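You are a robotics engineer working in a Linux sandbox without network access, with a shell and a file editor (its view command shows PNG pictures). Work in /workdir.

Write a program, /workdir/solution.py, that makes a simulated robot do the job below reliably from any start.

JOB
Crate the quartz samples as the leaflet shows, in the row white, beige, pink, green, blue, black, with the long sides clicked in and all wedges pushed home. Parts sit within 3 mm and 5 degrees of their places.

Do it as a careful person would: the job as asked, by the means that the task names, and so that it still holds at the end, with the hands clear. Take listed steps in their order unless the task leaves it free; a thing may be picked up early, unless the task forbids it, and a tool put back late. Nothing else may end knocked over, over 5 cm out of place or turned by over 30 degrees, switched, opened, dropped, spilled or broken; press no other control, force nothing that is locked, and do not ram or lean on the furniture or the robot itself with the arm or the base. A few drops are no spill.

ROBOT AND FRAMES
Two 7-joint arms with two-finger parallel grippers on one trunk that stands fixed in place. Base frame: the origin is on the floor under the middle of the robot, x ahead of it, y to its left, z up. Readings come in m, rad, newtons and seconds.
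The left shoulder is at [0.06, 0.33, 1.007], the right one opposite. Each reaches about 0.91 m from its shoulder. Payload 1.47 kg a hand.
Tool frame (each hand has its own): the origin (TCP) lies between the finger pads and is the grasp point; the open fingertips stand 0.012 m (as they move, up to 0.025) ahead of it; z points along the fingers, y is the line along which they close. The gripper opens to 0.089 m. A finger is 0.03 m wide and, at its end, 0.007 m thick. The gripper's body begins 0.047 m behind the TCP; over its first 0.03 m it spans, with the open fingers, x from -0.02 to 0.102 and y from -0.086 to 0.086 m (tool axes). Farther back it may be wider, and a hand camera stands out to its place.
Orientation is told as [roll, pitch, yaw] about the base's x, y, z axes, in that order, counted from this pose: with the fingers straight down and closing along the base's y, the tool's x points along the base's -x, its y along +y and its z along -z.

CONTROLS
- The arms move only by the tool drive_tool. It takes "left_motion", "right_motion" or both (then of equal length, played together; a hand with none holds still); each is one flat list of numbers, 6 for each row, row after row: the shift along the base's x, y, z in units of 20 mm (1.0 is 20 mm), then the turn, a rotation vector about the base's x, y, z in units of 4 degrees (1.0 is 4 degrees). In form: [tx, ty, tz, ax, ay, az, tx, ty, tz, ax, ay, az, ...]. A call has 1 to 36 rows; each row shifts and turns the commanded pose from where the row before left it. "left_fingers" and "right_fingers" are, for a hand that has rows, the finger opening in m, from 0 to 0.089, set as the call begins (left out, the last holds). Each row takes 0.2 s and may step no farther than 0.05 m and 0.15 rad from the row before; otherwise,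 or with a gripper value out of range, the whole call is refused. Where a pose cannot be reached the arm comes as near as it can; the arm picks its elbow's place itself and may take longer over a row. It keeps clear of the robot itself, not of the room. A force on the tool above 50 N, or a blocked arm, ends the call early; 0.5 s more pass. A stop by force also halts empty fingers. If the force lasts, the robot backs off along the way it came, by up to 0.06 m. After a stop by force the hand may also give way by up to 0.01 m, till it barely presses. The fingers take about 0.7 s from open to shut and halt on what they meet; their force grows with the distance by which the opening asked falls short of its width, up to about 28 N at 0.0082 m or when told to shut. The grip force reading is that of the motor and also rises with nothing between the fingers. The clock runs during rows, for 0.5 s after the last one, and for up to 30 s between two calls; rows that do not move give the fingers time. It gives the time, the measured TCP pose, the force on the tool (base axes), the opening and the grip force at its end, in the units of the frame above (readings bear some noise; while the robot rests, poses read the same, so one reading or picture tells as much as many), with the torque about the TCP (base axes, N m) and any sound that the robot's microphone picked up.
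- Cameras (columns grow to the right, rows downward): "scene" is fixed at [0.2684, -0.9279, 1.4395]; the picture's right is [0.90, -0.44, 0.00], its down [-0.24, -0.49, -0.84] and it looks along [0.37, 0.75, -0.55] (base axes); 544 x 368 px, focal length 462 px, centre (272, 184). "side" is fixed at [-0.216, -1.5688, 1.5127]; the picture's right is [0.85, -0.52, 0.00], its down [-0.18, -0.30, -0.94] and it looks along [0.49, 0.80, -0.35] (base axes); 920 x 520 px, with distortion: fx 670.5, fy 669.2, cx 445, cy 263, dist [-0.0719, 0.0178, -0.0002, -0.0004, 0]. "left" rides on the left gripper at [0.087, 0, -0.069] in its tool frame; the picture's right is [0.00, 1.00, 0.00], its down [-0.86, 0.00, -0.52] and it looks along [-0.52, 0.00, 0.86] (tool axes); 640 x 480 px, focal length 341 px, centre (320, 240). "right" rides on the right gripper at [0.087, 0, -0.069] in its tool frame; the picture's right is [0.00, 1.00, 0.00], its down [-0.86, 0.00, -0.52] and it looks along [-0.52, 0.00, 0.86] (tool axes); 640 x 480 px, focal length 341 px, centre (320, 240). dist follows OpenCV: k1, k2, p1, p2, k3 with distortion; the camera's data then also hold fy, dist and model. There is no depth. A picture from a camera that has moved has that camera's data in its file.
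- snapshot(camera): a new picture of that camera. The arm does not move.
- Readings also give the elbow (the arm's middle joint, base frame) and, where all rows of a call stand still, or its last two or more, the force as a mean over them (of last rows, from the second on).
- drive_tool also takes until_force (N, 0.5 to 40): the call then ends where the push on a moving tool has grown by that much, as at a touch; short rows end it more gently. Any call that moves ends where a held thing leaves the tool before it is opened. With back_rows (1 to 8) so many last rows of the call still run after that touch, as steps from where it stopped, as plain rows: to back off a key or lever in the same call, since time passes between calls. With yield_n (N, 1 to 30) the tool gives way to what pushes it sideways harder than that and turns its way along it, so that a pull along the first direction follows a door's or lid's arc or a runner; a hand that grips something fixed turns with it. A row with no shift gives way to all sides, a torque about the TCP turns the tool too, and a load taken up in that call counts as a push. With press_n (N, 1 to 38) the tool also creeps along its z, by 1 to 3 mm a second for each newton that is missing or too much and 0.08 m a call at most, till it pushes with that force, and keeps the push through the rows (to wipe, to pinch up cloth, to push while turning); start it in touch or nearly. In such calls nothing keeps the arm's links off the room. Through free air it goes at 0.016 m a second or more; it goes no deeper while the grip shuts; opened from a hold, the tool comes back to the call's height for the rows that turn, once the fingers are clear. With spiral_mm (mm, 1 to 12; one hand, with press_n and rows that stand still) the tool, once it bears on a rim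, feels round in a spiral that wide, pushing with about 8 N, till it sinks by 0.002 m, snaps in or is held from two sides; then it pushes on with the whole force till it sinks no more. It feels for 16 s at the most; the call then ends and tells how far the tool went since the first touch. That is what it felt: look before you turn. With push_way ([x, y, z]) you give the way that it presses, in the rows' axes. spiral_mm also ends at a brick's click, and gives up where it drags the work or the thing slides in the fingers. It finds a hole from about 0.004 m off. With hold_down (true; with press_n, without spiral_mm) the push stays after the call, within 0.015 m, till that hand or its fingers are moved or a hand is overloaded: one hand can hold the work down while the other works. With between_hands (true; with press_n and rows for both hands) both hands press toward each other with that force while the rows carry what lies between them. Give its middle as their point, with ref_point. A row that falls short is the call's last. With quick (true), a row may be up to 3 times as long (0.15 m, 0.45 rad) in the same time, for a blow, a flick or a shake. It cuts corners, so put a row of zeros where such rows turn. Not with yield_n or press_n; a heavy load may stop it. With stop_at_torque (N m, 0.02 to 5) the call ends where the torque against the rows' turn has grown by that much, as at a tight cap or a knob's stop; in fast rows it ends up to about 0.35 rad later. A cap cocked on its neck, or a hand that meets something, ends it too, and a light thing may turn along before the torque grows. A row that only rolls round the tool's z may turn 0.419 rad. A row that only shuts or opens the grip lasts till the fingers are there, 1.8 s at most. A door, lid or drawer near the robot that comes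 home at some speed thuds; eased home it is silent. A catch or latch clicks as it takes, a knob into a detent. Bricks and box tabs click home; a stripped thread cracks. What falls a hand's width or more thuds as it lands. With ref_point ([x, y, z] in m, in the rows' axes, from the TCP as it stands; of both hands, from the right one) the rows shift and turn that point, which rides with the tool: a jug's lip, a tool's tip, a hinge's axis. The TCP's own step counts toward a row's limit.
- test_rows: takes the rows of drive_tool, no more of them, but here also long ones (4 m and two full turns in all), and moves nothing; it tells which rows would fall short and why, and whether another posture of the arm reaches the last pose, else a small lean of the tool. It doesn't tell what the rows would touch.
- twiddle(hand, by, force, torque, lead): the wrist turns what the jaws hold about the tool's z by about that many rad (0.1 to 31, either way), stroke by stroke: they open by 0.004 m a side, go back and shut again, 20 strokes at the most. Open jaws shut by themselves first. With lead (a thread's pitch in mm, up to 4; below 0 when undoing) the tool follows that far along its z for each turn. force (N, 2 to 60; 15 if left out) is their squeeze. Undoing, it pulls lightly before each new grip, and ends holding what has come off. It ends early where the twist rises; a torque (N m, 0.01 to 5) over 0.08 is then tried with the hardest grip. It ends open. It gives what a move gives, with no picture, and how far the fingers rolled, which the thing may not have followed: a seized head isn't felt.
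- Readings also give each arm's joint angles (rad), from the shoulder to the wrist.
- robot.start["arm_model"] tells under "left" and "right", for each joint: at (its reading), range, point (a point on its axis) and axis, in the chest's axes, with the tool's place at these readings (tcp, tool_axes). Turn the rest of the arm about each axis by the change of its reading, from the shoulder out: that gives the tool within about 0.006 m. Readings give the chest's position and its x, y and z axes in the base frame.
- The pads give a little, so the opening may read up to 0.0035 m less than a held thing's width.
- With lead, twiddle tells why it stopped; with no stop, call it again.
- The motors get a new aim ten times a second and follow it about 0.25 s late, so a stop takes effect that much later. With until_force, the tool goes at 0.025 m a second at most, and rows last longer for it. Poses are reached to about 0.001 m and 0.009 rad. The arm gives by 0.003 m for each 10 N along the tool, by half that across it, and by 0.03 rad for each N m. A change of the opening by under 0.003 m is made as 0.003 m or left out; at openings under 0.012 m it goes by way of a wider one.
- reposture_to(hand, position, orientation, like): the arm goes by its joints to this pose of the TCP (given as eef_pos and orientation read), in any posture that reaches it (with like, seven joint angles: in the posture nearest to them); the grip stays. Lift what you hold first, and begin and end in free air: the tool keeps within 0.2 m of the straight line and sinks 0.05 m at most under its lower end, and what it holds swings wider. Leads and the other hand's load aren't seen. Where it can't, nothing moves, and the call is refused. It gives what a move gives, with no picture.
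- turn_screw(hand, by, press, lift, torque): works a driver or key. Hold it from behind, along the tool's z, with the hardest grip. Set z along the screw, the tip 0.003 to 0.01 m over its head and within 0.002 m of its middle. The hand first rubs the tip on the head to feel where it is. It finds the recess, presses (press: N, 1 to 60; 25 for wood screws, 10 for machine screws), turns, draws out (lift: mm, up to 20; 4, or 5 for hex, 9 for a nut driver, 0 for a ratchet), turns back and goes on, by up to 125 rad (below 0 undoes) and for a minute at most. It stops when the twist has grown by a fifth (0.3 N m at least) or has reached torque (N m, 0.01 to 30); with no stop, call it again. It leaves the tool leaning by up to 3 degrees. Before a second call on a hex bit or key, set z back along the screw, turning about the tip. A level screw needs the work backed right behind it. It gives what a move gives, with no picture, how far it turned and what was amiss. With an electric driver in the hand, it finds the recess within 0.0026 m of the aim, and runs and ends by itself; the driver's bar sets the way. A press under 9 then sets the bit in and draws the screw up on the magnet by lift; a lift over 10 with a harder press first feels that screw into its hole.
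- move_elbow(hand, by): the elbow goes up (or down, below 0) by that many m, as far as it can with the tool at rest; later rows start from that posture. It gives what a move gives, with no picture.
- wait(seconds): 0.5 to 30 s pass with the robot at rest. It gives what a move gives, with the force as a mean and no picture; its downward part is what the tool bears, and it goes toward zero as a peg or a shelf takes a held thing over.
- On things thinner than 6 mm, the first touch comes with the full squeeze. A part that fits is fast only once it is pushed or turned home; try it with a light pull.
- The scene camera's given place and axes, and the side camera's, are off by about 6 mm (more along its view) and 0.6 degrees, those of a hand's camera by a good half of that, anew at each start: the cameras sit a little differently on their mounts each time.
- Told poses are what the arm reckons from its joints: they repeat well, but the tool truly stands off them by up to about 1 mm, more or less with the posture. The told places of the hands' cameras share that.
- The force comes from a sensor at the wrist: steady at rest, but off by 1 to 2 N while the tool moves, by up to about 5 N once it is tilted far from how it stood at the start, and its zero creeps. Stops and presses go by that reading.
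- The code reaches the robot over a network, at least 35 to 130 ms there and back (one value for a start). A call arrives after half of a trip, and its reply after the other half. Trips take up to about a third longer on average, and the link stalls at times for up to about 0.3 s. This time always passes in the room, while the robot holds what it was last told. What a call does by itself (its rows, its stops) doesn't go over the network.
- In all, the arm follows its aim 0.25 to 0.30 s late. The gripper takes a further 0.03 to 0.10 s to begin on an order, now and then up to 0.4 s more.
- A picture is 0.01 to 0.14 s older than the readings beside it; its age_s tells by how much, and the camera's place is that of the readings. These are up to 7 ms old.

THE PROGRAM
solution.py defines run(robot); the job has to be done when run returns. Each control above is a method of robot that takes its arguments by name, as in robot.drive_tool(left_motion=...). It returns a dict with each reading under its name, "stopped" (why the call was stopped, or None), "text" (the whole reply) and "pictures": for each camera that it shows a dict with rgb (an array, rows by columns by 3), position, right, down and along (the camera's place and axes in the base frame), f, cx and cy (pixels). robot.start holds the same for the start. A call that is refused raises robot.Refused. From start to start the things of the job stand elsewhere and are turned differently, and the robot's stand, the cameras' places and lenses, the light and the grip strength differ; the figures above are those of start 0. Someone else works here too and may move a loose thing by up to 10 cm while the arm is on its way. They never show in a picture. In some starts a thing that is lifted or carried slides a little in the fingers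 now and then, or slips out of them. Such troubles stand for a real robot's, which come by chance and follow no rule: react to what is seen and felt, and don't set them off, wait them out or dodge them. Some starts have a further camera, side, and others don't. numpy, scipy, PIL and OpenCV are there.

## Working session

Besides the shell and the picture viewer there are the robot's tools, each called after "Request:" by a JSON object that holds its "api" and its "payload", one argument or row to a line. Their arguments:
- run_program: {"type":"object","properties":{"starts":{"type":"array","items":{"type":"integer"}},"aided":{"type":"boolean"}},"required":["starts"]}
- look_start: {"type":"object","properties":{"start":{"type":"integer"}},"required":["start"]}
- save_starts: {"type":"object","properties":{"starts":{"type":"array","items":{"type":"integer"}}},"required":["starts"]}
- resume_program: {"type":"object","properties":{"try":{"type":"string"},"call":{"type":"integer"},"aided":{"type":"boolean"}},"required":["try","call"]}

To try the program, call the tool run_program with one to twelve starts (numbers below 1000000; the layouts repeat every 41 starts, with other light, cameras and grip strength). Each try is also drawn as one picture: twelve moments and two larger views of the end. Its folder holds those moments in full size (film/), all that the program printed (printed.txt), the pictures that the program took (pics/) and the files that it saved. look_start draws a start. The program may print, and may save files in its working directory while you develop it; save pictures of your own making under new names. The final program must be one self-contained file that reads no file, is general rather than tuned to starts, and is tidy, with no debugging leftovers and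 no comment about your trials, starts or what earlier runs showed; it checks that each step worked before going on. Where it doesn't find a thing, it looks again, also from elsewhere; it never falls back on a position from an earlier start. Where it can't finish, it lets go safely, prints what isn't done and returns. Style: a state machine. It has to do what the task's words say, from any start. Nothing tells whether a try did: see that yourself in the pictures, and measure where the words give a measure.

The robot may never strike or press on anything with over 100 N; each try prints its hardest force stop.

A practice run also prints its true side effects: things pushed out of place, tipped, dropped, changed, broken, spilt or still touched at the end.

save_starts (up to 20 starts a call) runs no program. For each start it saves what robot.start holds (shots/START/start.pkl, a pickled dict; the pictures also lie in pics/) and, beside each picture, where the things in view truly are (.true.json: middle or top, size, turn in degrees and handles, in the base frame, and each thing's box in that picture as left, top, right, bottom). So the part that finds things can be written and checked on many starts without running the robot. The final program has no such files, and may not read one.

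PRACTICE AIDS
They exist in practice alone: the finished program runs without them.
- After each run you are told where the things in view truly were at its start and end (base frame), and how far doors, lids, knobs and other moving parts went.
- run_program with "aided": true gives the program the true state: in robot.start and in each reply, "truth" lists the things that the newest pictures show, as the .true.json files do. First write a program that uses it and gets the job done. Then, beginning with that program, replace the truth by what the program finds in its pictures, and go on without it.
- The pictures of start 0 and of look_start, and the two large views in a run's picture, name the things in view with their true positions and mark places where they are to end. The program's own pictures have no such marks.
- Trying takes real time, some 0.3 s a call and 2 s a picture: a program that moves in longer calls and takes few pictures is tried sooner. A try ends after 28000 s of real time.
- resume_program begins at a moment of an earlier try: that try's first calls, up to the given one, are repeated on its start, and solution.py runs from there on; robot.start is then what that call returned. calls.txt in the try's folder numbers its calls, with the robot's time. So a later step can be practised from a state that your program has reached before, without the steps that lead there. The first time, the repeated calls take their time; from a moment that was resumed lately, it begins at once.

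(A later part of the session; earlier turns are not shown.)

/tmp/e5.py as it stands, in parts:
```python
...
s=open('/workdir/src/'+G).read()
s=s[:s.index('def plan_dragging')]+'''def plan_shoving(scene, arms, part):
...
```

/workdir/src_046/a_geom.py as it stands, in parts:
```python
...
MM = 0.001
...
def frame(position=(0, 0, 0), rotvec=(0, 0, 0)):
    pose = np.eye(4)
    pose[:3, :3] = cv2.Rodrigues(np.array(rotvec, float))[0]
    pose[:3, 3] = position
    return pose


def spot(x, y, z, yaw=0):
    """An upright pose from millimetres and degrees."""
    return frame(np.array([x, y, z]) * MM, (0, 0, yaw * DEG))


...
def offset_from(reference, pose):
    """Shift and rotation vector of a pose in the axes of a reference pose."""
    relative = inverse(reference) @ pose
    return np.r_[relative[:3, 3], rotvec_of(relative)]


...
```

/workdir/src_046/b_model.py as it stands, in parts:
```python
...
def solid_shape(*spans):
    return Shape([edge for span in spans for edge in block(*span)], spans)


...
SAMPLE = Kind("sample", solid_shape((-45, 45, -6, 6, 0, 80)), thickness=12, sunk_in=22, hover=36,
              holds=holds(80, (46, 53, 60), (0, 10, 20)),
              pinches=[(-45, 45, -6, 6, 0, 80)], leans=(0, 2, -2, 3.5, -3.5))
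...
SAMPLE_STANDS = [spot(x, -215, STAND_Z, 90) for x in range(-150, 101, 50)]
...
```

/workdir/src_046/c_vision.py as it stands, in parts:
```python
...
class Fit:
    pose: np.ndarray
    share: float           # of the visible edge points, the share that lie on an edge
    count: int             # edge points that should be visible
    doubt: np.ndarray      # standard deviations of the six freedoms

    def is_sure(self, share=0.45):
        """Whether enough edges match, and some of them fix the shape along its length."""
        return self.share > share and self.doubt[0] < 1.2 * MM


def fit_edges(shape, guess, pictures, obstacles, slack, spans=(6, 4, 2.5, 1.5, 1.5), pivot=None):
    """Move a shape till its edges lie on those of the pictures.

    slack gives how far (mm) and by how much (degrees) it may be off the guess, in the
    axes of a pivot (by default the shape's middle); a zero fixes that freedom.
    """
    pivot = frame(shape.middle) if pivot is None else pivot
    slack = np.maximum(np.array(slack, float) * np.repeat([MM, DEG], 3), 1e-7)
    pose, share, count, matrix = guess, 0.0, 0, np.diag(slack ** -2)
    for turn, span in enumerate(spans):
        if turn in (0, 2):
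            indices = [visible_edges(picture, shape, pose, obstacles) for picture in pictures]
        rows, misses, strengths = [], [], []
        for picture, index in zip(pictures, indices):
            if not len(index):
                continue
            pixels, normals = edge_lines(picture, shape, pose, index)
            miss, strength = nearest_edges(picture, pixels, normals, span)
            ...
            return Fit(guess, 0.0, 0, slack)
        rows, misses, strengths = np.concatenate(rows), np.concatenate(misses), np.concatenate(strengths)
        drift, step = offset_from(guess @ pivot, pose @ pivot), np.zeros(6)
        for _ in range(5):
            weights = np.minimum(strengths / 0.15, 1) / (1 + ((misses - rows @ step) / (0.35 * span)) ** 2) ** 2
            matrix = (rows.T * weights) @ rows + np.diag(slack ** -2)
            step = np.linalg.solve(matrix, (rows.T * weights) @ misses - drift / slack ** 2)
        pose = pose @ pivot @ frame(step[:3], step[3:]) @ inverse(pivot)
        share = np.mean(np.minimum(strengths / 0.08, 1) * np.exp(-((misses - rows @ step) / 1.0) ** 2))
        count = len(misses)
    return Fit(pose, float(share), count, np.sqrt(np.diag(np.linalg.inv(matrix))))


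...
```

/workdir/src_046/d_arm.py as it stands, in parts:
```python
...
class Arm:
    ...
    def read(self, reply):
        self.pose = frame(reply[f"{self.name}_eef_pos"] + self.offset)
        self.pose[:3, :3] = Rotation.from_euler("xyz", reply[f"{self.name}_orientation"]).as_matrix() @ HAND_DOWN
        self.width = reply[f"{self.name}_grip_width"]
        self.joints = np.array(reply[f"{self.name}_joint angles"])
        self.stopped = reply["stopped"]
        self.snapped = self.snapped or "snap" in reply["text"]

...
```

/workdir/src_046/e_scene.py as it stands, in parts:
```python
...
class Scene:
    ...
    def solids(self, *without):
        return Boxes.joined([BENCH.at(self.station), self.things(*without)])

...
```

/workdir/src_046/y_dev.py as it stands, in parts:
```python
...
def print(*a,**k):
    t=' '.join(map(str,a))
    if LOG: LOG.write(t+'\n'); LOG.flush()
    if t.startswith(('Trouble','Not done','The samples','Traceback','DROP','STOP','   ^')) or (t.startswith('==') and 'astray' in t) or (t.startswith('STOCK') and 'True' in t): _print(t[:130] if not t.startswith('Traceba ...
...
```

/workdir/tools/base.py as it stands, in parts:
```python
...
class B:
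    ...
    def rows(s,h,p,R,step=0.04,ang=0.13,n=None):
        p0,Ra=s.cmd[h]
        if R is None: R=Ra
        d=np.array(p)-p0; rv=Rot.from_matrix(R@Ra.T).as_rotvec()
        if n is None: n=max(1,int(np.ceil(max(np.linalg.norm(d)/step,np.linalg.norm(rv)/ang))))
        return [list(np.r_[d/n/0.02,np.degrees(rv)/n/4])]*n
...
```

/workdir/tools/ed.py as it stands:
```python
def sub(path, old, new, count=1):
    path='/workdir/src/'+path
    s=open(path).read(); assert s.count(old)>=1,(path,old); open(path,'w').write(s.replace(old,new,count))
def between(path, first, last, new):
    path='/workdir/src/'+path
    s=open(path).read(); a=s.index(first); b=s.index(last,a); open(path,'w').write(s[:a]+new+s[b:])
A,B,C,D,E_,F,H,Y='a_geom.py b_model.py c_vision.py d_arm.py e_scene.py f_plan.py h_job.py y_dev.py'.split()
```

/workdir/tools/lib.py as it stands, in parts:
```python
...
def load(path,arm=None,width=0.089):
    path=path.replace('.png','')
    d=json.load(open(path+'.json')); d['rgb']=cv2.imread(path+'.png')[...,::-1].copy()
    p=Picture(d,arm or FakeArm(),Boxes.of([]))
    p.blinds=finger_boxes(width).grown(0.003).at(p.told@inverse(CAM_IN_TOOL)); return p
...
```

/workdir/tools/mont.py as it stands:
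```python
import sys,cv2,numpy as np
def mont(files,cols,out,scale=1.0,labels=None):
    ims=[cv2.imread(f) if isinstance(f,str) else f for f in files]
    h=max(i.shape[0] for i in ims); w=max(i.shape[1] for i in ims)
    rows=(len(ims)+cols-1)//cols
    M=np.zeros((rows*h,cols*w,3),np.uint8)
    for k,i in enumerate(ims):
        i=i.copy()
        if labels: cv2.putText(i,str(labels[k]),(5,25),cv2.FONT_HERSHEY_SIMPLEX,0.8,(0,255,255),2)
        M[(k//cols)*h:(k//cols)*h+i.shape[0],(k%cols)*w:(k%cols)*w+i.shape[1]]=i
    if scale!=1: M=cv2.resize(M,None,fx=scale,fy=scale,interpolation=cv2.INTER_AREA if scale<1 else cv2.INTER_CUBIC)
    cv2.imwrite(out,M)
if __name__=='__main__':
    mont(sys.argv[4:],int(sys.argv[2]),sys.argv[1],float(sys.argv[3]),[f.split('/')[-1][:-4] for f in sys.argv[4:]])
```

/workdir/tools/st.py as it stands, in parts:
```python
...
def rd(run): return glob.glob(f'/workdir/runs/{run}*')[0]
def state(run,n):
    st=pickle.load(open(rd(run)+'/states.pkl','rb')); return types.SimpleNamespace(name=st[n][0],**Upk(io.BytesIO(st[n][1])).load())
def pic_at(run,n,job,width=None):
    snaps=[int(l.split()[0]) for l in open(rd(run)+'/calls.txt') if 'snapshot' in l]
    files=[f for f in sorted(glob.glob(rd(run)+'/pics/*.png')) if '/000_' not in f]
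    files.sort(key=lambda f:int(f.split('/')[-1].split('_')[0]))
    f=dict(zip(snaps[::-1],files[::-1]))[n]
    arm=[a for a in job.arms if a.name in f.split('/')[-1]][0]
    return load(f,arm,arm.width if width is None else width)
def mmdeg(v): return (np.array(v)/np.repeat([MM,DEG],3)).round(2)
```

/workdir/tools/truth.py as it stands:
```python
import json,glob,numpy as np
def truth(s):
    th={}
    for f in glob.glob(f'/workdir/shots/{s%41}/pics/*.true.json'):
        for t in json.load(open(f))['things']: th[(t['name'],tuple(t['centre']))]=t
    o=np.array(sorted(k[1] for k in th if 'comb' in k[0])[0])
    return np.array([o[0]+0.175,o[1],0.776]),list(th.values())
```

```bash
cd /workdir; sed -n 86,330p src/e_scene.py; sed -n 30,52p runs/047_start470/log.txt | cut -c1-170; ls tools; ls runs/047_start470 | tr '\n' ' '
```

```text
        return max(x - half_depth, self.at(-290, 0, 0)[0]), x + half_depth, y - half_width, y + half_width

    def things(self, *without):
        """What stands on the bench."""
        sets = [STANDS.at(self.station), BASE.boxes.at(self.crate)]
        if self.leaflet is not None:
            sets.append(LEAFLET.boxes.at(self.leaflet))
        return Boxes.joined(sets + [part.boxes for part in self.parts if part not in without])

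    def solids(self, *without):
        return Boxes.joined([BENCH.at(self.station), self.things(*without)])

    def obstacles(self, *without):
        """What the hands keep clear of; before the survey, all the room that things might take."""
        return self.solids(*without) if self.surveyed else UNSURVEYED.at(self.station)

    def move_crate(self, pose):
        for part in self.parts:
            if part.seated:
                part.pose = pose @ inverse(self.crate) @ part.pose
        self.crate = pose

    def fit_crate(self, pictures):
        """Fit the base together with the parts that sit in it without play; seek it if it has slid away."""
        tight = [part for part in self.parts if part.seated and part.kind in (COMB, SIDE, END, LID)]
        shape = Assembly([(BASE, np.eye(4))] + [(part.kind.shape, inverse(self.crate) @ part.pose) for part in tight])

        def fit_from(guess, slack, spans):
            others = [part.boxes.at(guess @ inverse(self.crate)) if part.seated else part.boxes
                      for part in self.parts if part not in tight]
            return fit_edges(shape, guess, pictures, Boxes.joined([STANDS.at(self.station)] + others), slack, spans)

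        fits = [fit_from(self.crate, (1.5, 1.5, 0.7, 0, 0, 0.7), (6, 4, 2.5, 1.5, 1.5))]
        if fits[0].share < 0.45 and fits[0].count > 60:
            top, rest = (LID.shape, spot(0, 0, 104, 90)) if self.has_lid() else (BASE, np.eye(4))
            matches = outline_matches(top, rest, pictures, (*self.region(0, 0, 0.25, 0.3), self.crate[2, 3]),
                                      NOTHING, BASE_YAWS, 3)
            for guess in [self.crate] + [match @ inverse(rest) for match in matches]:
                fits.append(fit_from(guess, (6, 6, 0.7, 0, 0, 3), WIDE_SPANS))
        return max(fits, key=lambda fit: fit.share * (fit.count > 60) + 0.05 * (fit is fits[0]))

    def has_lid(self):
        return any(part.kind is LID and part.seated for part in self.parts)

    def missing(self, kind):
        return KIT[kind] - sum(part.kind is kind for part in self.parts)

    def foreseen(self, seats, kind):
        """The scene as it will be when the turn of a kind of part has come."""
        earlier = list(itertools.takewhile(lambda seat: seat.kind is not kind, seats))
        used = {seat.kind for seat in earlier}
        return replace(self, parts=[part for part in self.parts if part.kind not in used]
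                       + [Part(seat.kind, self.crate @ seat.place, seated=True) for seat in earlier])


def find_base(pictures):
    """The base's pose from the picture that shows it best; None if none does."""
    fits = []
    for picture in pictures:
        for guess in outline_matches(BASE, np.eye(4), [picture], BASE_REGION, NOTHING, BASE_YAWS, 2):
            fits.append(fit_edges(BASE, guess, [picture], NOTHING, (10, 10, 3, 0, 0, 3)))
    best = max(fits, key=lambda fit: fit.share * fit.count)
    return best.pose if best.share > 0.65 and best.count > 70 else None


def colour_of(part, pictures, scene):
    """A sample's colour as a share of the base's; None if it doesn't show."""
    shares = []
    top = apply(scene.crate, np.array([(x, y, 0) for x in (-68, 0, 68) for y in range(-120, 121, 20)]) * MM)
    for picture in pictures:
        wood = picture.values("smooth", top, scene.solids().grown(-0.5 * MM))
        if len(wood) > 3:
            stone = skin_values([picture], "smooth", SAMPLE.shape, part.pose, scene.solids(part))
            shares += list(stone / np.median(wood, 0))
    return np.median(shares, 0) if len(shares) > 8 else None


def name_colours(scene, pictures):
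    """Share out the colours that no sample has yet among the samples that have none."""
    unnamed = [part for part in scene.parts if part.kind is SAMPLE and not part.colour]
    names = [name for name in ROW if name not in [part.colour for part in scene.parts]]
    if len(unnamed) == len(names) == 1:
        unnamed[0].colour = names[0]
        return
    seen = [(part, colour) for part in unnamed if (colour := colour_of(part, pictures, scene)) is not None]
    if seen:
        ratios = np.log([[colour / ROW[name] for name in names] for _, colour in seen])
        for row, column in zip(*linear_sum_assignment(ratios.var(2) + 0.1 * ratios.mean(2) ** 2)):
            seen[row][0].colour = names[column]


def slack_of(part, shift, turn):
    """Slack for a fit of a part that leans, stands in a stand or lies free."""
    if part.astray and np.abs(part.pose[2, :3]).max() < 0.999:
        return 1.5, 1.5, 1.5, 0.7, 0.7, 0.7
    return (shift, 2, 0.7, 0.5, 0, 2) if part.sunk and not part.astray else slack_on_floor(part.pose, shift, turn)


def is_in_view(kind, fit):
    return fit.count > 0.3 * len(kind.shape.points)


def is_room_for(part, scene, *without):
    return part.boxes.clearance(scene.solids(part, *without)) > -6.5 * MM


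def find_in_stands(scene, pictures):
    """Add the parts that stand in their stands, as all do at first."""
    expected = [Part(kind, scene.station @ stand, sunk=STAND_DEPTH) for kind in STANDS_OF for stand in STANDS_OF[kind]]
    scene.parts += expected
    for part in expected:
        fit = fit_edges(part.kind.shape, part.pose, pictures, scene.solids(part), (3, 1, 0.7, 1, 0, 0.7))
        if fit.share < 0.42:
            fit = fit_along(part.kind.shape, part.pose, pictures, scene.solids(part), (3, 1, 0.7, 1, 0, 0.7))
            part.pose = fit.pose
        print("   stand", part.kind.name, round(fit.share, 2), fit.count)  # DEV
        if fit.share < ABSENT:
            scene.parts.remove(part)


def floor_matches(kind, rests, scene, pictures, region, floor):
    """Poses at which parts of a kind may lie on a floor: wedges by their colour, others by their outline."""
    solids, (x0, x1, y0, y1) = scene.solids(), region
    if kind is WEDGE:
        return [guess for picture in pictures for patch in red_patches(picture, floor, solids.grown(3 * MM))
                if x0 < patch[:, 0].mean() < x1 and y0 < patch[:, 1].mean() < y1
                for rest in rests for guess in wedge_matches(patch, picture, rest, floor, solids)]
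    yaws = np.arange(0, 180 if kind in (BATTEN, LID, SAMPLE) else 360, 1.5 if kind is BATTEN else 2) * DEG
    return [guess for rest in rests for guess in outline_matches(
        kind.shape, rest, pictures, (*region, floor), solids.grown(2 * MM), yaws, 2 * scene.missing(kind) + 1)]


def fit_guesses(kind, guesses, scene, pictures, slack=None):
    """Fit each guess to the pictures that have it in view; without a slack, it stays level on its floor."""
    solids, fits = scene.solids(), []
    for guess in guesses:
        showing = [picture for picture in pictures if picture.contains(apply(guess, kind.shape.corners)).any()]
        level = slack_on_floor(guess, 4, 10 if kind is WEDGE else 2)
        fits.append(fit_edges(kind.shape, guess, showing, solids, slack or level))
    return fits


def add_best(kind, fits, scene, pictures, least=FOUND):
    """Add the missing parts of a kind by the best of the fits, as far as they are good and have room."""
    added = []
    for fit in sorted(fits, key=lambda fit: (0.3 - fit.share) * fit.count ** 0.25):
        part = Part(kind, fit.pose)
        if scene.missing(kind) and fit.share > least and is_in_view(kind, fit) and is_room_for(part, scene):
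            red = skin_values(pictures, "red", kind.shape, fit.pose, scene.solids())
            if kind is not WEDGE or red.sum() > max(0.5 * len(red), 10):
                print("   found", kind.name, round(fit.share, 2), fit.count)  # DEV
                scene.parts.append(part)
                added.append(part)
    return added


def find_laid_out(scene, pictures, region):
    """Find the parts as they are laid out for the job."""
    find_in_stands(scene, pictures)
    for kind in FETCHING_HOLDS:
        guesses = floor_matches(kind, kind.resting_poses()[:1], scene, pictures, region, scene.bench)
        add_best(kind, fit_guesses(kind, guesses, scene, pictures), scene, pictures)


def find_anywhere(kind, scene, pictures, region, seats, least):
    """Find missing parts of a kind wherever they have come to rest: in stands or seats, lying or leaning."""
    places = [scene.station @ stand for stand in STANDS_OF.get(kind, ())]
    places += [scene.crate @ seat.place for seat in seats if seat.kind is kind]
    fits = [fit_along(kind.shape, place, pictures, scene.solids(), (3, 1, 2, 1.5, 1.5, 1)) for place in places]
    guesses = floor_matches(kind, kind.resting_poses(), scene, pictures, region, scene.bench)
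    fits += fit_guesses(kind, guesses, scene, pictures)
    if kind is WEDGE:
        for height in (BENCH_Z + 8, BENCH_Z + 20, 0, 89, 104, 113):
            guesses += floor_matches(kind, kind.resting_poses(), scene, pictures, region, scene.at(0, 0, height)[2])
    else:
        x0, x1, y0, y1 = region
        room = Boxes.of([np.array([x0, x1, y0, y1, scene.bench, scene.bench + 0.28]) / MM])
        guesses += askew_matches(kind, pictures, room, scene.solids())
    loose = fit_guesses(kind, guesses, scene, pictures, (3, 3, 3) + (8 if kind is WEDGE else 3,) * 3)
    for part in add_best(kind, fits + [replace(fit, share=fit.share - 0.04) for fit in loose], scene, pictures, least):
        take_stock(part, scene)
        part.sought = True


def take_stock(part, scene):
    """Note whether a part has gone astray, and what shift frees it; of two like sides, the upper counts as first."""
    if part.kind is SAMPLE and part.pose[2, 2] < 0:
        part.pose = part.pose @ turned_about(SAMPLE.shape.middle, (np.pi, 0, 0))
    if part.kind is not WEDGE and part.pose[2, 1] < 0:
        part.pose = part.pose @ spot(0, 0, 0, 180)
    foot, others = part.pose[:3, 3], scene.solids(part)
    if part.kind in STANDS_OF:
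        misses = np.abs([apply(inverse(scene.station @ stand), foot) for stand in STANDS_OF[part.kind]])
        part.astray = not (part.pose[2, 2] > 0.99 and np.any(misses[:, 1:].max(1) < 3 * MM))
    else:
        underside = apply(part.pose, part.kind.shape.corners[::2])
        part.astray = bool(np.abs(underside[:, 2] - scene.bench).max() > 3.5 * MM)
        if not part.astray:
            part.pose = frame((*foot[:2], scene.bench), (0, 0, yaw_of(part.pose)))
    way = way_to_free(part.kind, part.pose, scene.crate)
    lifts = (lift for lift in range(0, 120, 2)
             if part.boxes.at(frame((lift + 4) * MM * way)).clearance(others) > 2.5 * MM)
    part.way, part.misses = way @ part.pose[:3, :3], 0
    part.sunk = next(lifts, 120) if part.astray else STAND_DEPTH * (part.kind in STANDS_OF)
    print("STOCK", part.kind.name, part.astray, part.sunk, np.round(part.middle * 1000, 1), np.round(part.pose[2, :3], 2))  # DEV


def way_to_free(kind, pose, crate):
    """How a part comes out of what it stands in: a wedge back out of its lug, a plate up along its faces."""
    if kind is WEDGE:
        misses = [distance_between(crate @ seat.place @ spot(along, 0, 0), pose)
                  for seat in leaflet_steps() if seat.kind is WEDGE for along in range(-28, 1, 4)]
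        return -pose[:3, 0] + 0.1 * UP if min(misses) < 8 * MM else UP
    normal = pose[:3, 1]
    return unit(UP - normal * normal[2]) if abs(normal[2]) < 0.6 else UP


def forget_moved(scene, pictures):
    """Drop the parts, other than those in the crate, that the pictures show to be gone."""
    for part in [part for part in scene.parts if not part.seated and not part.sunk]:
        fit = fit_edges(part.kind.shape, part.pose, pictures, scene.solids(part), slack_of(part, 3, 3))
        if is_in_view(part.kind, fit):
            if fit.share < ABSENT:
                scene.parts.remove(part)
            elif fit.share > FOUND:
                part.pose = fit.pose


def viewpoints(arm, target, distances, asides, stretch=0.62):
    """Tool poses in reach from which the camera has the target in the clear part of its picture."""
    way = target - arm.shoulder
    bearing = math.atan2(way[1], way[0])
    turn = frame(rotvec=(0, 0, bearing))[:3, :3]
    poses = []
    for roll, outward, aside in itertools.product(range(-144, 145, 36), (-20, 0, 12, 24, 36, 50), asides):
        lean = turn @ np.array([aside, -outward, 0]) * DEG
        pose = tool_pose(np.r_[0, 0, 0, lean[:2], bearing + np.pi + roll * DEG])
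        for distance in distances:
            view = shifted(pose, target - apply(pose @ CAMERA_IN_TOOL, distance * unit(np.array([0, -0.22, 1]))))
            if arm.reaches(view, stretch):
                poses.append(view)
    return poses


def slope_of_view(pose, target):
   stand sample 0.61 689
   stand sample 0.65 515
   stand long side 0.66 1785
   stand long side 0.6 1259
   stand end 0.69 1530
   stand end 0.7 1492
   found lid 0.69 1383
   found batten 0.72 1094
   found batten 0.68 930
   found wedge 0.63 1343
   found wedge 0.63 1192
   found wedge 0.61 1086
   found wedge 0.61 443
-- clear_the_way 37
      lid [ 645. -501.  740.] 171
      batten [631. 209. 740.] 3
      batten [876.  53. 740.] 148
      wedge [648. 163. 739.] -25
      wedge [588. 161. 739.] -141
      wedge [726. 156. 739.] 0
      wedge [ 618. -358.  739.] -18
      ['beige', 'green', 'black', 'white', 'blue', 'pink'] station [674.06 -31.53 776.07]
== #37 fetch batten: left tilt-50 lean0 tw0 x49 z33 open36 cost5.9
base.py
build.sh
cal8_left.npy
calib0.py
calib1.py
cam.py
ed.py
final.py
lg.sh
lib.py
mont.py
pics.py
raw.py
st.py
stats.py
t1.py
t10.py
t11.py
t12.py
t13.py
t14.py
t15.py
t16.py
t17.py
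t18.py
t19.py
t2.py
t20.py
t21.py
t22.py
t23.py
t24.py
t25.py
t26.py
t3.py
t4.py
t5.py
t6.py
t7.py
truth.py
calls.txt film film.png log.txt ov_041.jpg ov_050.jpg ov_056.jpg ov_065.jpg ov_068.jpg ov_074.jpg ov_078.jpg ov_081.jpg ov_087.jpg ov_091.jpg ov_094.jpg ov_100.jpg ov_104.jpg ov_107.jpg ov_117.jpg ov_121.jpg ov_124.jpg ov_133.jpg ov_137.jpg ov_140.jpg ov_149.jpg ov_153.jpg ov_156.jpg ov_166.jpg ov_170.jpg ov_173.jpg ov_182.jpg ov_186.jpg pics printed.txt solution.py states.pkl 
```

```bash
cd /workdir; python3 - <<'EOF'
import cv2,numpy as np
r='runs/047_start470/'
ims=[cv2.imread(r+f'ov_{n}.jpg')[100:860,300:980] for n in (140,153)]
cv2.imwrite('view/a.png',np.hstack(ims))
EOF
sed -n 20,31p runs/047_start470/log.txt; cat tools/base.py; cat tools/st.py; tail -30 tools/t26.py
```

```text
   #32 t=73 r18  [ 519.2 -192.9 1059. ] F=[-0.2, -0.3, -0.3] w=88.7  g=0.1 T=[0.06, -0.04, 0.02] J=[ 30 -18 -12 128  -6  46   5]
   #34 t=76 r9  [ 737.5 -179.  1058.7] F=[-0.4, -0.4, -0.3] w=88.7  g=0.1 T=[0.06, -0.07, 0.01] J=[ 23  26 -15  77   9  54  -5]
   #36 t=79 r11  [ 606.2 -441.9 1059.1] F=[-0.4, -0.5, 0.3] w=88.7  g=0.0 T=[0.08, -0.02, 0.02] J=[ 14  -3 -26 113  -1  46   1]
-- survey 37
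   stand comb 0.63 4529
   stand comb 0.61 4116
   stand sample 0.64 442
   stand sample 0.57 559
   stand sample 0.53 713
   stand sample 0.67 783
   stand sample 0.61 689
   stand sample 0.65 515
import numpy as np, cv2, pickle, time
from scipy.spatial.transform import Rotation as Rot
R0=np.diag([-1.,1.,-1.])
def Rof(rpy): return Rot.from_euler('xyz',rpy).as_matrix()@R0
def rpy_of(R): return Rot.from_matrix(R@R0).as_euler('xyz')
def Ryaw(y,pitch=0,roll=0): return Rot.from_euler('z',y,degrees=True).as_matrix()@Rot.from_euler('y',pitch,degrees=True).as_matrix()@Rot.from_euler('x',roll,degrees=True).as_matrix()@R0
class B:
    def __init__(s,robot):
        s.r=robot; s.last=robot.start
        s.cmd={h:s.pose(h) for h in('left','right')}
        s.n=0
    def pose(s,h): return np.array(s.last[h+'_eef_pos']),Rof(s.last[h+'_orientation'])
    def rows(s,h,p,R,step=0.04,ang=0.13,n=None):
        p0,Ra=s.cmd[h]
        if R is None: R=Ra
        d=np.array(p)-p0; rv=Rot.from_matrix(R@Ra.T).as_rotvec()
        if n is None: n=max(1,int(np.ceil(max(np.linalg.norm(d)/step,np.linalg.norm(rv)/ang))))
        return [list(np.r_[d/n/0.02,np.degrees(rv)/n/4])]*n
    def go(s,h,p,R=None,step=0.04,fingers=None,**kw):
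        if R is None: R=s.cmd[h][1]
        rows=s.rows(h,p,R,step)
        for i in range(0,len(rows),36):
            a={h+'_motion':[float(x) for r in rows[i:i+36] for x in r]}
            if fingers is not None: a[h+'_fingers']=fingers
            s.last=s.r.drive_tool(**a,**kw)
        s.cmd[h]=(np.array(p,float),R)
        pp,RR=s.pose(h)
        err=np.linalg.norm(pp-p)
        print(h,'go',np.round(p,4),'->',pp,'rpy',s.last[h+'_orientation'],'F',s.last[h+'_force'],'w',s.last[h+'_grip_width'],'stop',s.last['stopped'],'t',s.last['clock'])
        if s.last['stopped'] or err>0.005: s.cmd[h]=(pp,RR); print([l for l in s.last['text'].split(chr(10)) if 'reach' in l or 'stop' in l])
        return s.last
    def snap(s,c,name=None):
        r=s.r.snapshot(camera=c); p=r['pictures'][c]
        if name: pickle.dump(p,open(name+'.pkl','wb'))
        return p
    def look(s,h,campos,target,yaw=None):
        # put the camera at campos, looking at target
        campos=np.array(campos,float); a=np.array(target)-campos; a/=np.linalg.norm(a)
        if yaw is None: yaw=np.degrees(np.arctan2(a[1],a[0]))
        rt=np.array([-np.sin(np.radians(yaw)),np.cos(np.radians(yaw)),0]); rt-=a*(rt@a); rt/=np.linalg.norm(rt)
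        dn=np.cross(a,rt)
        C=np.array([[0,1,0],[-0.855,0,-0.519],[-0.519,0,0.855]]).T
        R=np.stack([rt,dn,a],1)@np.linalg.inv(C)
        U,_,V=np.linalg.svd(R); R=U@V
        s.go(h,campos-R@np.array([0.087,0,-0.069]),R)
exec(open('/workdir/tools/lib.py').read())
import io,re,types
class Upk(pickle.Unpickler):
    def persistent_load(s,i): return None if i=='robot' else {k.name:k for k in (COMB,SAMPLE,SIDE,END,BATTEN,LID,WEDGE)}[i[1:]]
    def find_class(s,m,n): return globals()[n] if m=='devmod' else super().find_class(m,n)
def rd(run): return glob.glob(f'/workdir/runs/{run}*')[0]
def state(run,n):
    st=pickle.load(open(rd(run)+'/states.pkl','rb')); return types.SimpleNamespace(name=st[n][0],**Upk(io.BytesIO(st[n][1])).load())
def pic_at(run,n,job,width=None):
    snaps=[int(l.split()[0]) for l in open(rd(run)+'/calls.txt') if 'snapshot' in l]
    files=[f for f in sorted(glob.glob(rd(run)+'/pics/*.png')) if '/000_' not in f]
    files.sort(key=lambda f:int(f.split('/')[-1].split('_')[0]))
    f=dict(zip(snaps[::-1],files[::-1]))[n]
    arm=[a for a in job.arms if a.name in f.split('/')[-1]][0]
    return load(f,arm,arm.width if width is None else width)
def mmdeg(v): return (np.array(v)/np.repeat([MM,DEG],3)).round(2)
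exec(open('/workdir/tools/st.py').read())
run='/workdir/runs/041_start419/pics/'
files=sorted([f for f in glob.glob(run+'*_left.png') if '/000_' not in f],key=lambda f:int(f.split('/')[-1].split('_')[0]))
arm=FakeArm()
ps=[load(f,arm) for f in files[:5]]
station=calibrate(arm,ps,frame((0.575,-0.03,0.776))); print(station[:3,3])
seats=leaflet_steps()
S=Scene(station,station,[Part(s.kind,station@s.place,seated=True) for s in seats[:12]],None,True)
class W(Job):
    def __init__(s): s.scene=S
w=W()
def P(n,width=0.089): return load(run+f'{n}_left.png',arm,width)
b=Part(BATTEN,frame((0.723,0.072,S.bench),(0,0,-82*DEG))); S.parts.append(b)
ps=[P(279,0.036),P(282),P(285)]
for use in (ps[:1],ps):
    f0=fit_edges(BATTEN.shape,b.pose,use,S.solids(b),slack_of(b,4,4),(10,6,4,2.5,1.5,1.5)); t=time.time()
    f=w.refit(b,use,slack_of(b,4,4)); print(mmdeg(offset_from(b.pose,f0.pose)),round(f0.share,2),mmdeg(f0.doubt),'->',mmdeg(offset_from(b.pose,f.pose)),round(f.share,2),mmdeg(f.doubt),time.time()-t)
b.pose=station@seats[12].place; b.seated=True
for use in ([P(302,0.018)],[P(305),P(307)]):
    f0=fit_edges(BATTEN.shape,b.pose,use,S.solids(b),(3,1,1,1,1,2),(8,5,3,2,1.5,1.5))
    f=w.refit(b,use,(3,1,1,1,1,2),(8,5,3,2,1.5,1.5)); print(mmdeg(offset_from(b.pose,f0.pose)),round(f0.share,2),mmdeg(f0.doubt),'->',mmdeg(offset_from(b.pose,f.pose)),round(f.share,2),mmdeg(f.doubt),w.sits_well(b,use))
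b.pose=f.pose
n=Part(BATTEN,station@seats[13].place,seated=True); S.parts.append(n)
for use in ([P(329,0.018)],[P(332),P(334)]):
    f0=fit_edges(BATTEN.shape,n.pose,use,S.solids(n),(3,1,1,1,1,2),(8,5,3,2,1.5,1.5))
    f=w.refit(n,use,(3,1,1,1,1,2),(8,5,3,2,1.5,1.5)); print(mmdeg(offset_from(n.pose,f0.pose)),round(f0.share,2),mmdeg(f0.doubt),'->',mmdeg(offset_from(n.pose,f.pose)),round(f.share,2),mmdeg(f.doubt),w.sits_well(n,use))
```

View /workdir/view/a.png

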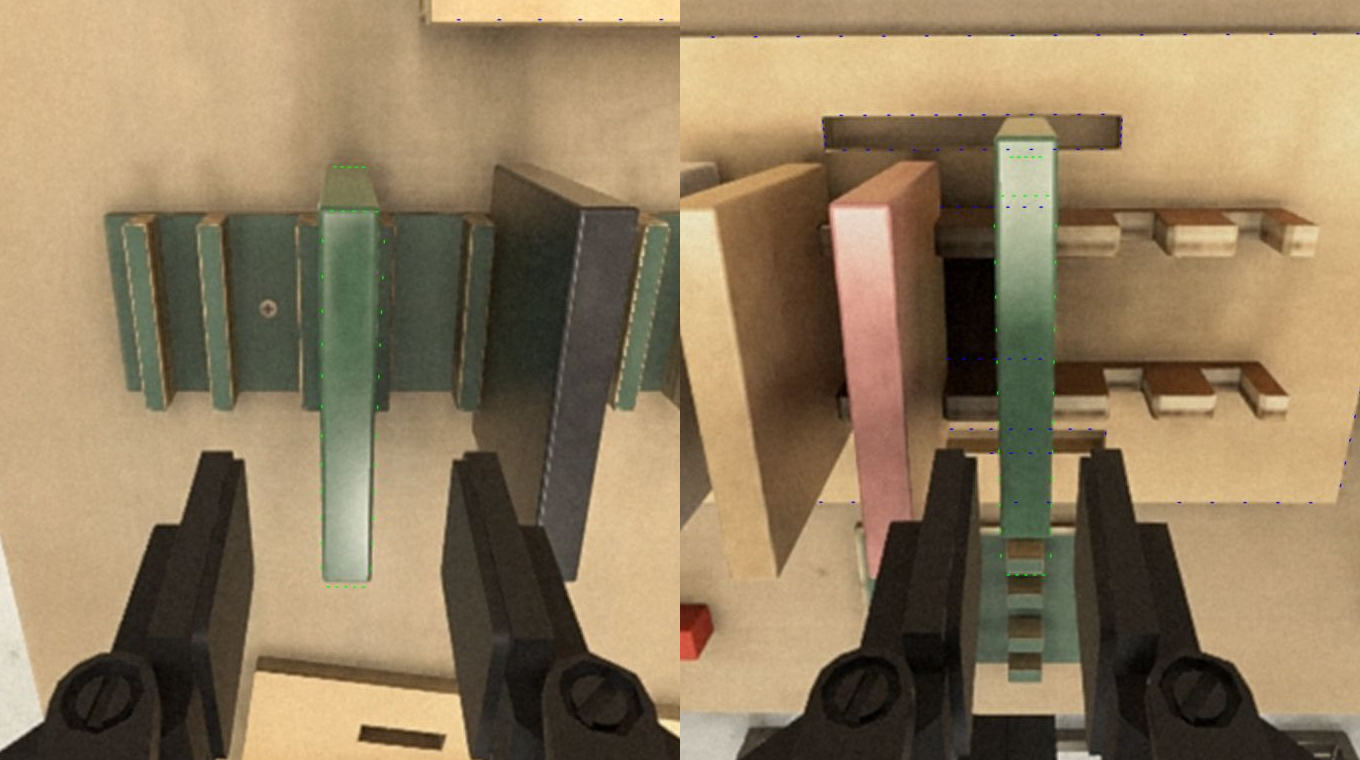

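```bash
cd /workdir; cat tools/lib.py; ls runs/*/states.pkl | tail -40; python3 - <<'EOF'
import glob,re,collections,numpy as np
S=collections.defaultdict(list)
for f in sorted(glob.glob('/workdir/runs/0[34]*/log.txt')):
    L=open(f).read().split('\n'); cur=None; st=None
    for l in L:
        if l.startswith('== '):
            cur=l; st='approach'; continue
        if l.startswith('-- '): st=l.split()[1]; continue
        m=re.match(r'\s+fit part \[(.*?)\] share ([\d.]+) n (\d+)',l)
        if m and cur and st in('approach','check') and 'fetch' not in cur:
            k=[k for k in ('sample','comb','long side',' end','batten','lid','wedge') if k in cur.split(':')[0]][0]
            S[k,st].append(float(m[2])); st=None
for k,v in sorted(S.items()): v=np.array(v); print(k,len(v),np.percentile(v,[2,10,50,90]).round(2),'<0.6:',(v<0.6).mean().round(2))
EOF
```

```text
import glob,json,pickle,sys,time
src=''.join(open(f).read() for f in sorted(glob.glob('/workdir/src/[a-x]_*.py')))
exec(compile(src,'core','exec'))
sys.path.insert(0,'/workdir/tools')
from truth import truth
from mont import mont
np.set_printoptions(precision=4,suppress=True,linewidth=160)
class FakeArm:
    def __init__(s): s.mount=np.eye(4); s.bias=np.zeros(3)
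CAM_IN_TOOL=np.eye(4); CAM_IN_TOOL[:3,:3]=Rotation.from_matrix(np.array([[0,1,0],[-0.855,0,-0.519],[-0.519,0,0.855]]).T).as_matrix(); CAM_IN_TOOL[:3,3]=[0.087,0,-0.069]
def load(path,arm=None,width=0.089):
    path=path.replace('.png','')
    d=json.load(open(path+'.json')); d['rgb']=cv2.imread(path+'.png')[...,::-1].copy()
    p=Picture(d,arm or FakeArm(),Boxes.of([]))
    p.blinds=finger_boxes(width).grown(0.003).at(p.told@inverse(CAM_IN_TOOL)); return p
def draw(pic,items,obst=None,k=2):
    im=cv2.resize(np.ascontiguousarray(pic.rgb[...,::-1]),None,fx=k,fy=k,interpolation=cv2.INTER_CUBIC)
    for it in items:
        shape,pose=it[:2]; col=it[2] if len(it)>2 else (0,255,0)
        idx=visible_edges(pic,shape,pose,obst or Boxes.of([]))
        if len(idx):
            px,n=edge_lines(pic,shape,pose,idx)
            for p,nn in zip(px,n):
                t=np.array([nn[1],-nn[0]])*1.5; a=((p+0.5)*k-0.5+t)*16; b=((p+0.5)*k-0.5-t)*16
                cv2.line(im,tuple(a.astype(int)),tuple(b.astype(int)),col,1,cv2.LINE_AA,4)
    return im
def robot_of(s):
    class R: start=pickle.load(open(f'/workdir/shots/{s}/start.pkl','rb'))
    return R
def part_from_truth(t):
    c=np.array(t['centre']); n=t['name']; yaw=t['yaw']*DEG
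    if 'wedge' in n:
        p=frame(c,(0,0,yaw+np.pi/2))@frame((-0.015,0,-0.010)); return Part(WEDGE,p)
    if 'batten' in n: return Part(BATTEN,frame(c,(0,0,yaw))@frame((0,0,-0.0075)))
    if 'lid' in n: return Part(LID,frame(c,(0,0,yaw))@frame((0,0,-0.0135)))
def true_scene(s):
    P,th=truth(s); sc=Scene(frame(P),frame(P),[],None,True)
    for k,st in((COMB,COMB_STANDS),(SIDE,SIDE_STANDS),(END,END_STANDS)): sc.parts+=[Part(k,sc.station@x,sunk=22) for x in st]
    sc.parts+=[Part(SAMPLE,sc.station@x,c,22) for x,c in zip(SAMPLE_STANDS,'beige green black white blue pink'.split())]
    for t in th:
        p=part_from_truth(t)
        if p: p.pose[2,3]=0.74; sc.parts.append(p)
    return sc
def survey_of(run):
    s=int(run.split('start')[1]); cal=pickle.load(open(f'/workdir/runs/{run}/cal.pkl','rb'))
    arms={}
    for n in cal:
        a=FakeArm(); a.mount=cal[n][0]; a.bias=cal['left'][1][:3,3]-cal[n][1][:3,3]; arms[n]=a
    pics=[load(f,arms[f.split('_')[-1][:-4]]) for f in sorted(glob.glob(f'/workdir/runs/{run}/pics/*_left.png')+glob.glob(f'/workdir/runs/{run}/pics/*_right.png')) if '/000_' not in f]
    tr=true_scene(s); sc=Scene(cal['left'][1],cal['left'][1],[],None,True)
    for k,st in((COMB,COMB_STANDS),(SIDE,SIDE_STANDS),(END,END_STANDS),(SAMPLE,SAMPLE_STANDS)): sc.parts+=[Part(k,sc.station@x,sunk=22) for x in st]
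    return sc,pics,tr
RUNS='007_start8 007_start29 009_start18 009_start12 009_start22 009_start25 009_start33 009_start34 009_start3 010_start36'.split()
runs/029_start25/states.pkl
runs/030_start83/states.pkl
runs/031_start83/states.pkl
runs/032_start83/states.pkl
runs/033_start100/states.pkl
runs/033_start104/states.pkl
runs/033_start96/states.pkl
runs/033_start97/states.pkl
runs/034_start96/states.pkl
runs/035_start101/states.pkl
runs/035_start114/states.pkl
runs/035_start137/states.pkl
runs/035_start145/states.pkl
runs/036_start137/states.pkl
runs/037_start137/states.pkl
runs/038_start205/states.pkl
runs/038_start220/states.pkl
runs/038_start231/states.pkl
runs/038_start237/states.pkl
runs/038_start248/states.pkl
runs/038_start268/states.pkl
runs/039_start301/states.pkl
runs/039_start306/states.pkl
runs/039_start314/states.pkl
runs/039_start317/states.pkl
runs/039_start320/states.pkl
runs/039_start325/states.pkl
runs/039_start331/states.pkl
runs/039_start338/states.pkl
runs/039_start345/states.pkl
runs/039_start359/states.pkl
runs/039_start364/states.pkl
runs/039_start375/states.pkl
runs/040_start306/states.pkl
runs/040_start325/states.pkl
runs/042_start446/states.pkl
runs/043_start446/states.pkl
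runs/044_start446/states.pkl
runs/045_start446/states.pkl
runs/047_start470/states.pkl
(' end', 'approach') 44 [0.7  0.72 0.76 0.81] <0.6: 0.0
(' end', 'check') 41 [0.66 0.69 0.75 0.8 ] <0.6: 0.0
('batten', 'approach') 46 [0.81 0.83 0.9  0.92] <0.6: 0.0
('batten', 'check') 42 [0.72 0.75 0.84 0.87] <0.6: 0.0
('comb', 'approach') 42 [0.67 0.68 0.72 0.74] <0.6: 0.0
('comb', 'check') 39 [0.59 0.62 0.65 0.7 ] <0.6: 0.03
('lid', 'approach') 24 [0.66 0.67 0.71 0.76] <0.6: 0.0
('lid', 'check') 20 [0.68 0.7  0.74 0.78] <0.6: 0.0
('long side', 'approach') 38 [0.74 0.76 0.79 0.84] <0.6: 0.0
('long side', 'check') 38 [0.64 0.65 0.7  0.74] <0.6: 0.0
('sample', 'approach') 121 [0.51 0.55 0.7  0.87] <0.6: 0.21
('sample', 'check') 120 [0.6  0.7  0.82 0.88] <0.6: 0.02
('wedge', 'approach') 97 [0.71 0.73 0.79 0.87] <0.6: 0.01
('wedge', 'check') 74 [0.61 0.66 0.78 0.9 ] <0.6: 0.01
```

```bash
cd /workdir; cp -r src src_047; python3 - <<'EOF'
exec(open('/workdir/tools/ed.py').read())
sub(C,'''    doubt: np.ndarray      # standard deviations of the six freedoms
''','''    doubt: np.ndarray      # standard deviations of the six freedoms
    ends: float = 0        # the share among the points that fix the shape along its length
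''')
sub(C,'''        share = np.mean(np.minimum(strengths / 0.08, 1) * np.exp(-((misses - rows @ step) / 1.0) ** 2))
        count = len(misses)
    return Fit(pose, float(share), count, np.sqrt(np.diag(np.linalg.inv(matrix))))
''','''        matches = np.minimum(strengths / 0.08, 1) * np.exp(-(misses - rows @ step) ** 2)
    ends = np.average(matches, weights=np.abs(rows[:, 0]) + 1e-9)
    return Fit(pose, float(matches.mean()), len(matches), np.sqrt(np.diag(np.linalg.inv(matrix))), float(ends))
''')
sub(C,'''    pose, share, count, matrix = guess, 0.0, 0, np.diag(slack ** -2)
''','''    pose = guess
''')
EOF
cat > tools/t27.py <<'EOF'
exec(open('/workdir/tools/st.py').read())
import collections
CASES=[]
for d in sorted(glob.glob('/workdir/runs/03[5-9]*/states.pkl')+glob.glob('/workdir/runs/04[027]*/states.pkl')):
    run=d.split('/')[-2]
    if run[:3] in('036','037'): continue
    st=pickle.load(open(d,'rb')); ns=sorted(st)
    snaps=[int(l.split()[0]) for l in open(rd(run)+'/calls.txt') if 'snapshot' in l]
    for n in ns:
        if st[n][0] not in('choose','approach','check','go_on'): pass
        try: j=state(run,n)
        except Exception as e: continue
        if not j.plan or j.plan.part.kind is not SAMPLE or j.plan.part.astray: continue
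        if j.name=='grip' and n in snaps and j.plan.part.sunk:
            part=j.plan.part
            stand=min((j.scene.station@s for s in SAMPLE_STANDS),key=lambda s:np.linalg.norm(s[:3,3]-part.pose[:3,3]))
            if np.linalg.norm(stand[:3,3]-part.pose[:3,3])>0.03: continue
            CASES.append(('pick',run,n,j,part,stand,pic_at(run,n,j)))
        if j.name=='check' and n+1 in snaps:
            part=j.plan.part; CASES.append(('check',run,n,j,part,part.pose,pic_at(run,n+1,j)))
print(collections.Counter(c[0] for c in CASES))
EOF
cat > tools/t28.py <<'EOF'
exec(open('/workdir/tools/t27.py').read())
for dims in [(45,6,80,0),(44.7,5.7,79.7,0.3),(44.5,5.5,79.5,0.5),(45,5.6,79.6,0)]:
    a,b,c,e=dims; shape=solid_shape((-a,a,-b,b,e,c))
    for tag in('pick','check'):
        R=[]
        for t,run,n,j,part,pose,pic in CASES:
            if t!=tag: continue
            f=fit_edges(shape,pose,[pic],j.scene.solids(part),(4,2,.7,.5,0,2) if t=='pick' else (3,1,1,1,1,2),(10,6,4,2.5,1.5,1.5) if t=='pick' else (8,5,3,2,1.5,1.5))
            o=mmdeg(offset_from(pose,f.pose)); sgn=np.sign(pose[:3,0]@(pic.eye-pose[:3,3]))
            R.append((f.share,f.ends,o[0]*sgn,o[1],o[2]))
        R=np.array(R); print(dims,tag,'share',np.percentile(R[:,0],[2,10,50]).round(2),'ends',np.percentile(R[:,1],[2,10,50]).round(2),'along',np.percentile(R[:,2],[0,5,50,95,100]).round(1),'z',np.percentile(R[:,4],[5,50,95]).round(1))
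EOF
time python3 tools/t28.py
```

```text
Counter({'pick': 97, 'check': 96})
(45, 6, 80, 0) pick share [0.51 0.55 0.7 ] ends [0.35 0.45 0.63] along [-1.6 -1.3 -0.5  0.3  1. ] z [-0.5 -0.1  0.1]
(45, 6, 80, 0) check share [0.61 0.71 0.82] ends [0.63 0.73 0.89] along [-2.  -0.7  0.4  1.6  1.9] z [-0.8 -0.4  0.1]
(44.7, 5.7, 79.7, 0.3) pick share [0.53 0.6  0.68] ends [0.45 0.57 0.72] along [-1.3 -1.  -0.4  0.4  1. ] z [-0.3 -0.   0.4]
(44.7, 5.7, 79.7, 0.3) check share [0.63 0.66 0.74] ends [0.57 0.76 0.89] along [-1.6 -0.5  0.6  1.6  2.2] z [-0.1  0.3  0.6]
(44.5, 5.5, 79.5, 0.5) pick share [0.52 0.56 0.65] ends [0.45 0.56 0.71] along [-1.2 -0.9 -0.4  0.5  1.2] z [-0.2  0.1  0.3]
(44.5, 5.5, 79.5, 0.5) check share [0.49 0.57 0.63] ends [0.49 0.66 0.75] along [-1.4 -0.6  0.5  1.7  2.2] z [-0.   0.3  0.8]
(45, 5.6, 79.6, 0) pick share [0.5  0.56 0.66] ends [0.37 0.48 0.66] along [-1.6 -1.3 -0.5  0.3  0.9] z [-0.4 -0.1  0.1]
(45, 5.6, 79.6, 0) check share [0.6  0.63 0.7 ] ends [0.63 0.72 0.89] along [-2.1 -0.6  0.3  1.7  1.9] z [-0.4 -0.1  0.4]
real	0m9.604s
user	0m7.817s
sys	0m1.075s
```

```bash
cd /workdir; cat > tools/t29.py <<'EOF'
exec(open('/workdir/tools/t27.py').read())
shape=SAMPLE.shape
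good=[];bad=[]
for t,run,n,j,part,pose,pic in CASES:
    if t!='check': continue
    S=j.scene.solids(part)
    F=lambda g:fit_edges(shape,g,[pic],S,(3,1,1,1,1,2),(8,5,3,2,1.5,1.5))
    f=F(pose); good.append((round(f.ends,2),round(f.share,2),run,n))
    if f.ends<0.5: continue
    for a in (-30,-24,-19,-15,-12,-9,-7,-5,-4,4,5,7,9,12,15,19,24,30):
        g=f.pose@spot(a,0,0); h=F(g); miss=offset_from(g@frame(shape.middle),h.pose@frame(shape.middle))
        ok=h.is_sure(0.4) and np.linalg.norm(miss[:3])<2.3*MM and miss[2]<1.4*MM
        bad.append((ok,h.ends,h.share,a))
print(sorted(good)[:8])
b=np.array(bad); print(len(b),'accepted now',b[:,0].sum(),'ends of those',np.sort(b[b[:,0]>0,1])[-12:].round(2))
# picks
R=[]
for t,run,n,j,part,pose,pic in CASES:
    if t!='pick': continue
    S=j.scene.solids(part)
    f=fit_edges(shape,pose,[pic],S,(4,2,.7,.5,0,2),(10,6,4,2.5,1.5,1.5))
    fs=[fit_edges(shape,pose@spot(a,0,0),[pic],S,(4,2,.7,.5,0,2),(10,6,4,2.5,1.5,1.5)) for a in (-30,-24,-19,-15,-12,-9,-7,7,9,12,15,19,24,30)]
    fs=[h for h in fs if abs(offset_from(f.pose,h.pose)[0])>3*MM]
    R.append((round(f.ends,2),round(f.share,2),round(max(h.ends for h in fs),2),round(max(h.share for h in fs),2),run,n,mmdeg(offset_from(pose,part.pose))[0]))
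for r in sorted(R)[:14]: print(r)
print('wrong ends',np.sort([r[2] for r in R])[-10:],'wrong beats share',sum(r[3]>r[1] for r in R))
print(np.sort([abs(r[-1]) for r in R])[-8:])
EOF
time python3 tools/t29.py
```

```text
Counter({'pick': 97, 'check': 96})
[(0.27, 0.51, '047_start470', 152), (0.6, 0.61, '040_start306', 157), (0.63, 0.58, '035_start114', 181), (0.64, 0.65, '047_start470', 169), (0.66, 0.71, '038_start205', 248), (0.67, 0.74, '035_start114', 207), (0.69, 0.72, '038_start231', 116), (0.7, 0.72, '038_start220', 163)]
1710 accepted now 736.0 ends of those [0.67 0.67 0.67 0.68 0.68 0.68 0.69 0.71 0.72 0.73 0.73 0.77]
(0.34, 0.56, 0.29, 0.46, '035_start137', 134, np.float64(-0.88))
(0.35, 0.5, 0.3, 0.5, '047_start470', 140, np.float64(-12.83))
(0.35, 0.64, 0.2, 0.46, '038_start220', 123, np.float64(-0.5))
(0.39, 0.52, 0.29, 0.48, '038_start231', 120, np.float64(-0.02))
(0.4, 0.53, 0.53, 0.49, '035_start114', 185, np.float64(0.23))
(0.42, 0.55, 0.34, 0.53, '047_start470', 173, np.float64(3.14))
(0.43, 0.51, 0.3, 0.48, '038_start205', 205, np.float64(-0.86))
(0.43, 0.59, 0.33, 0.49, '038_start268', 144, np.float64(-0.1))
(0.43, 0.65, 0.26, 0.41, '035_start114', 138, np.float64(0.81))
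(0.44, 0.53, 0.32, 0.48, '035_start137', 147, np.float64(-0.52))
(0.45, 0.55, 0.36, 0.46, '038_start220', 154, np.float64(0.35))
(0.46, 0.44, 0.29, 0.49, '035_start137', 160, np.float64(-0.42))
(0.47, 0.61, 0.3, 0.51, '035_start101', 145, np.float64(-1.05))
(0.48, 0.59, 0.31, 0.39, '035_start145', 147, np.float64(-0.12))
wrong ends [0.58 0.58 0.59 0.61 0.61 0.62 0.62 0.63 0.63 0.63] wrong beats share 1
[ 1.17  1.19  1.21  1.26  1.34  1.46  3.14 12.83]
real	0m18.307s
user	0m17.821s
sys	0m0.655s
```

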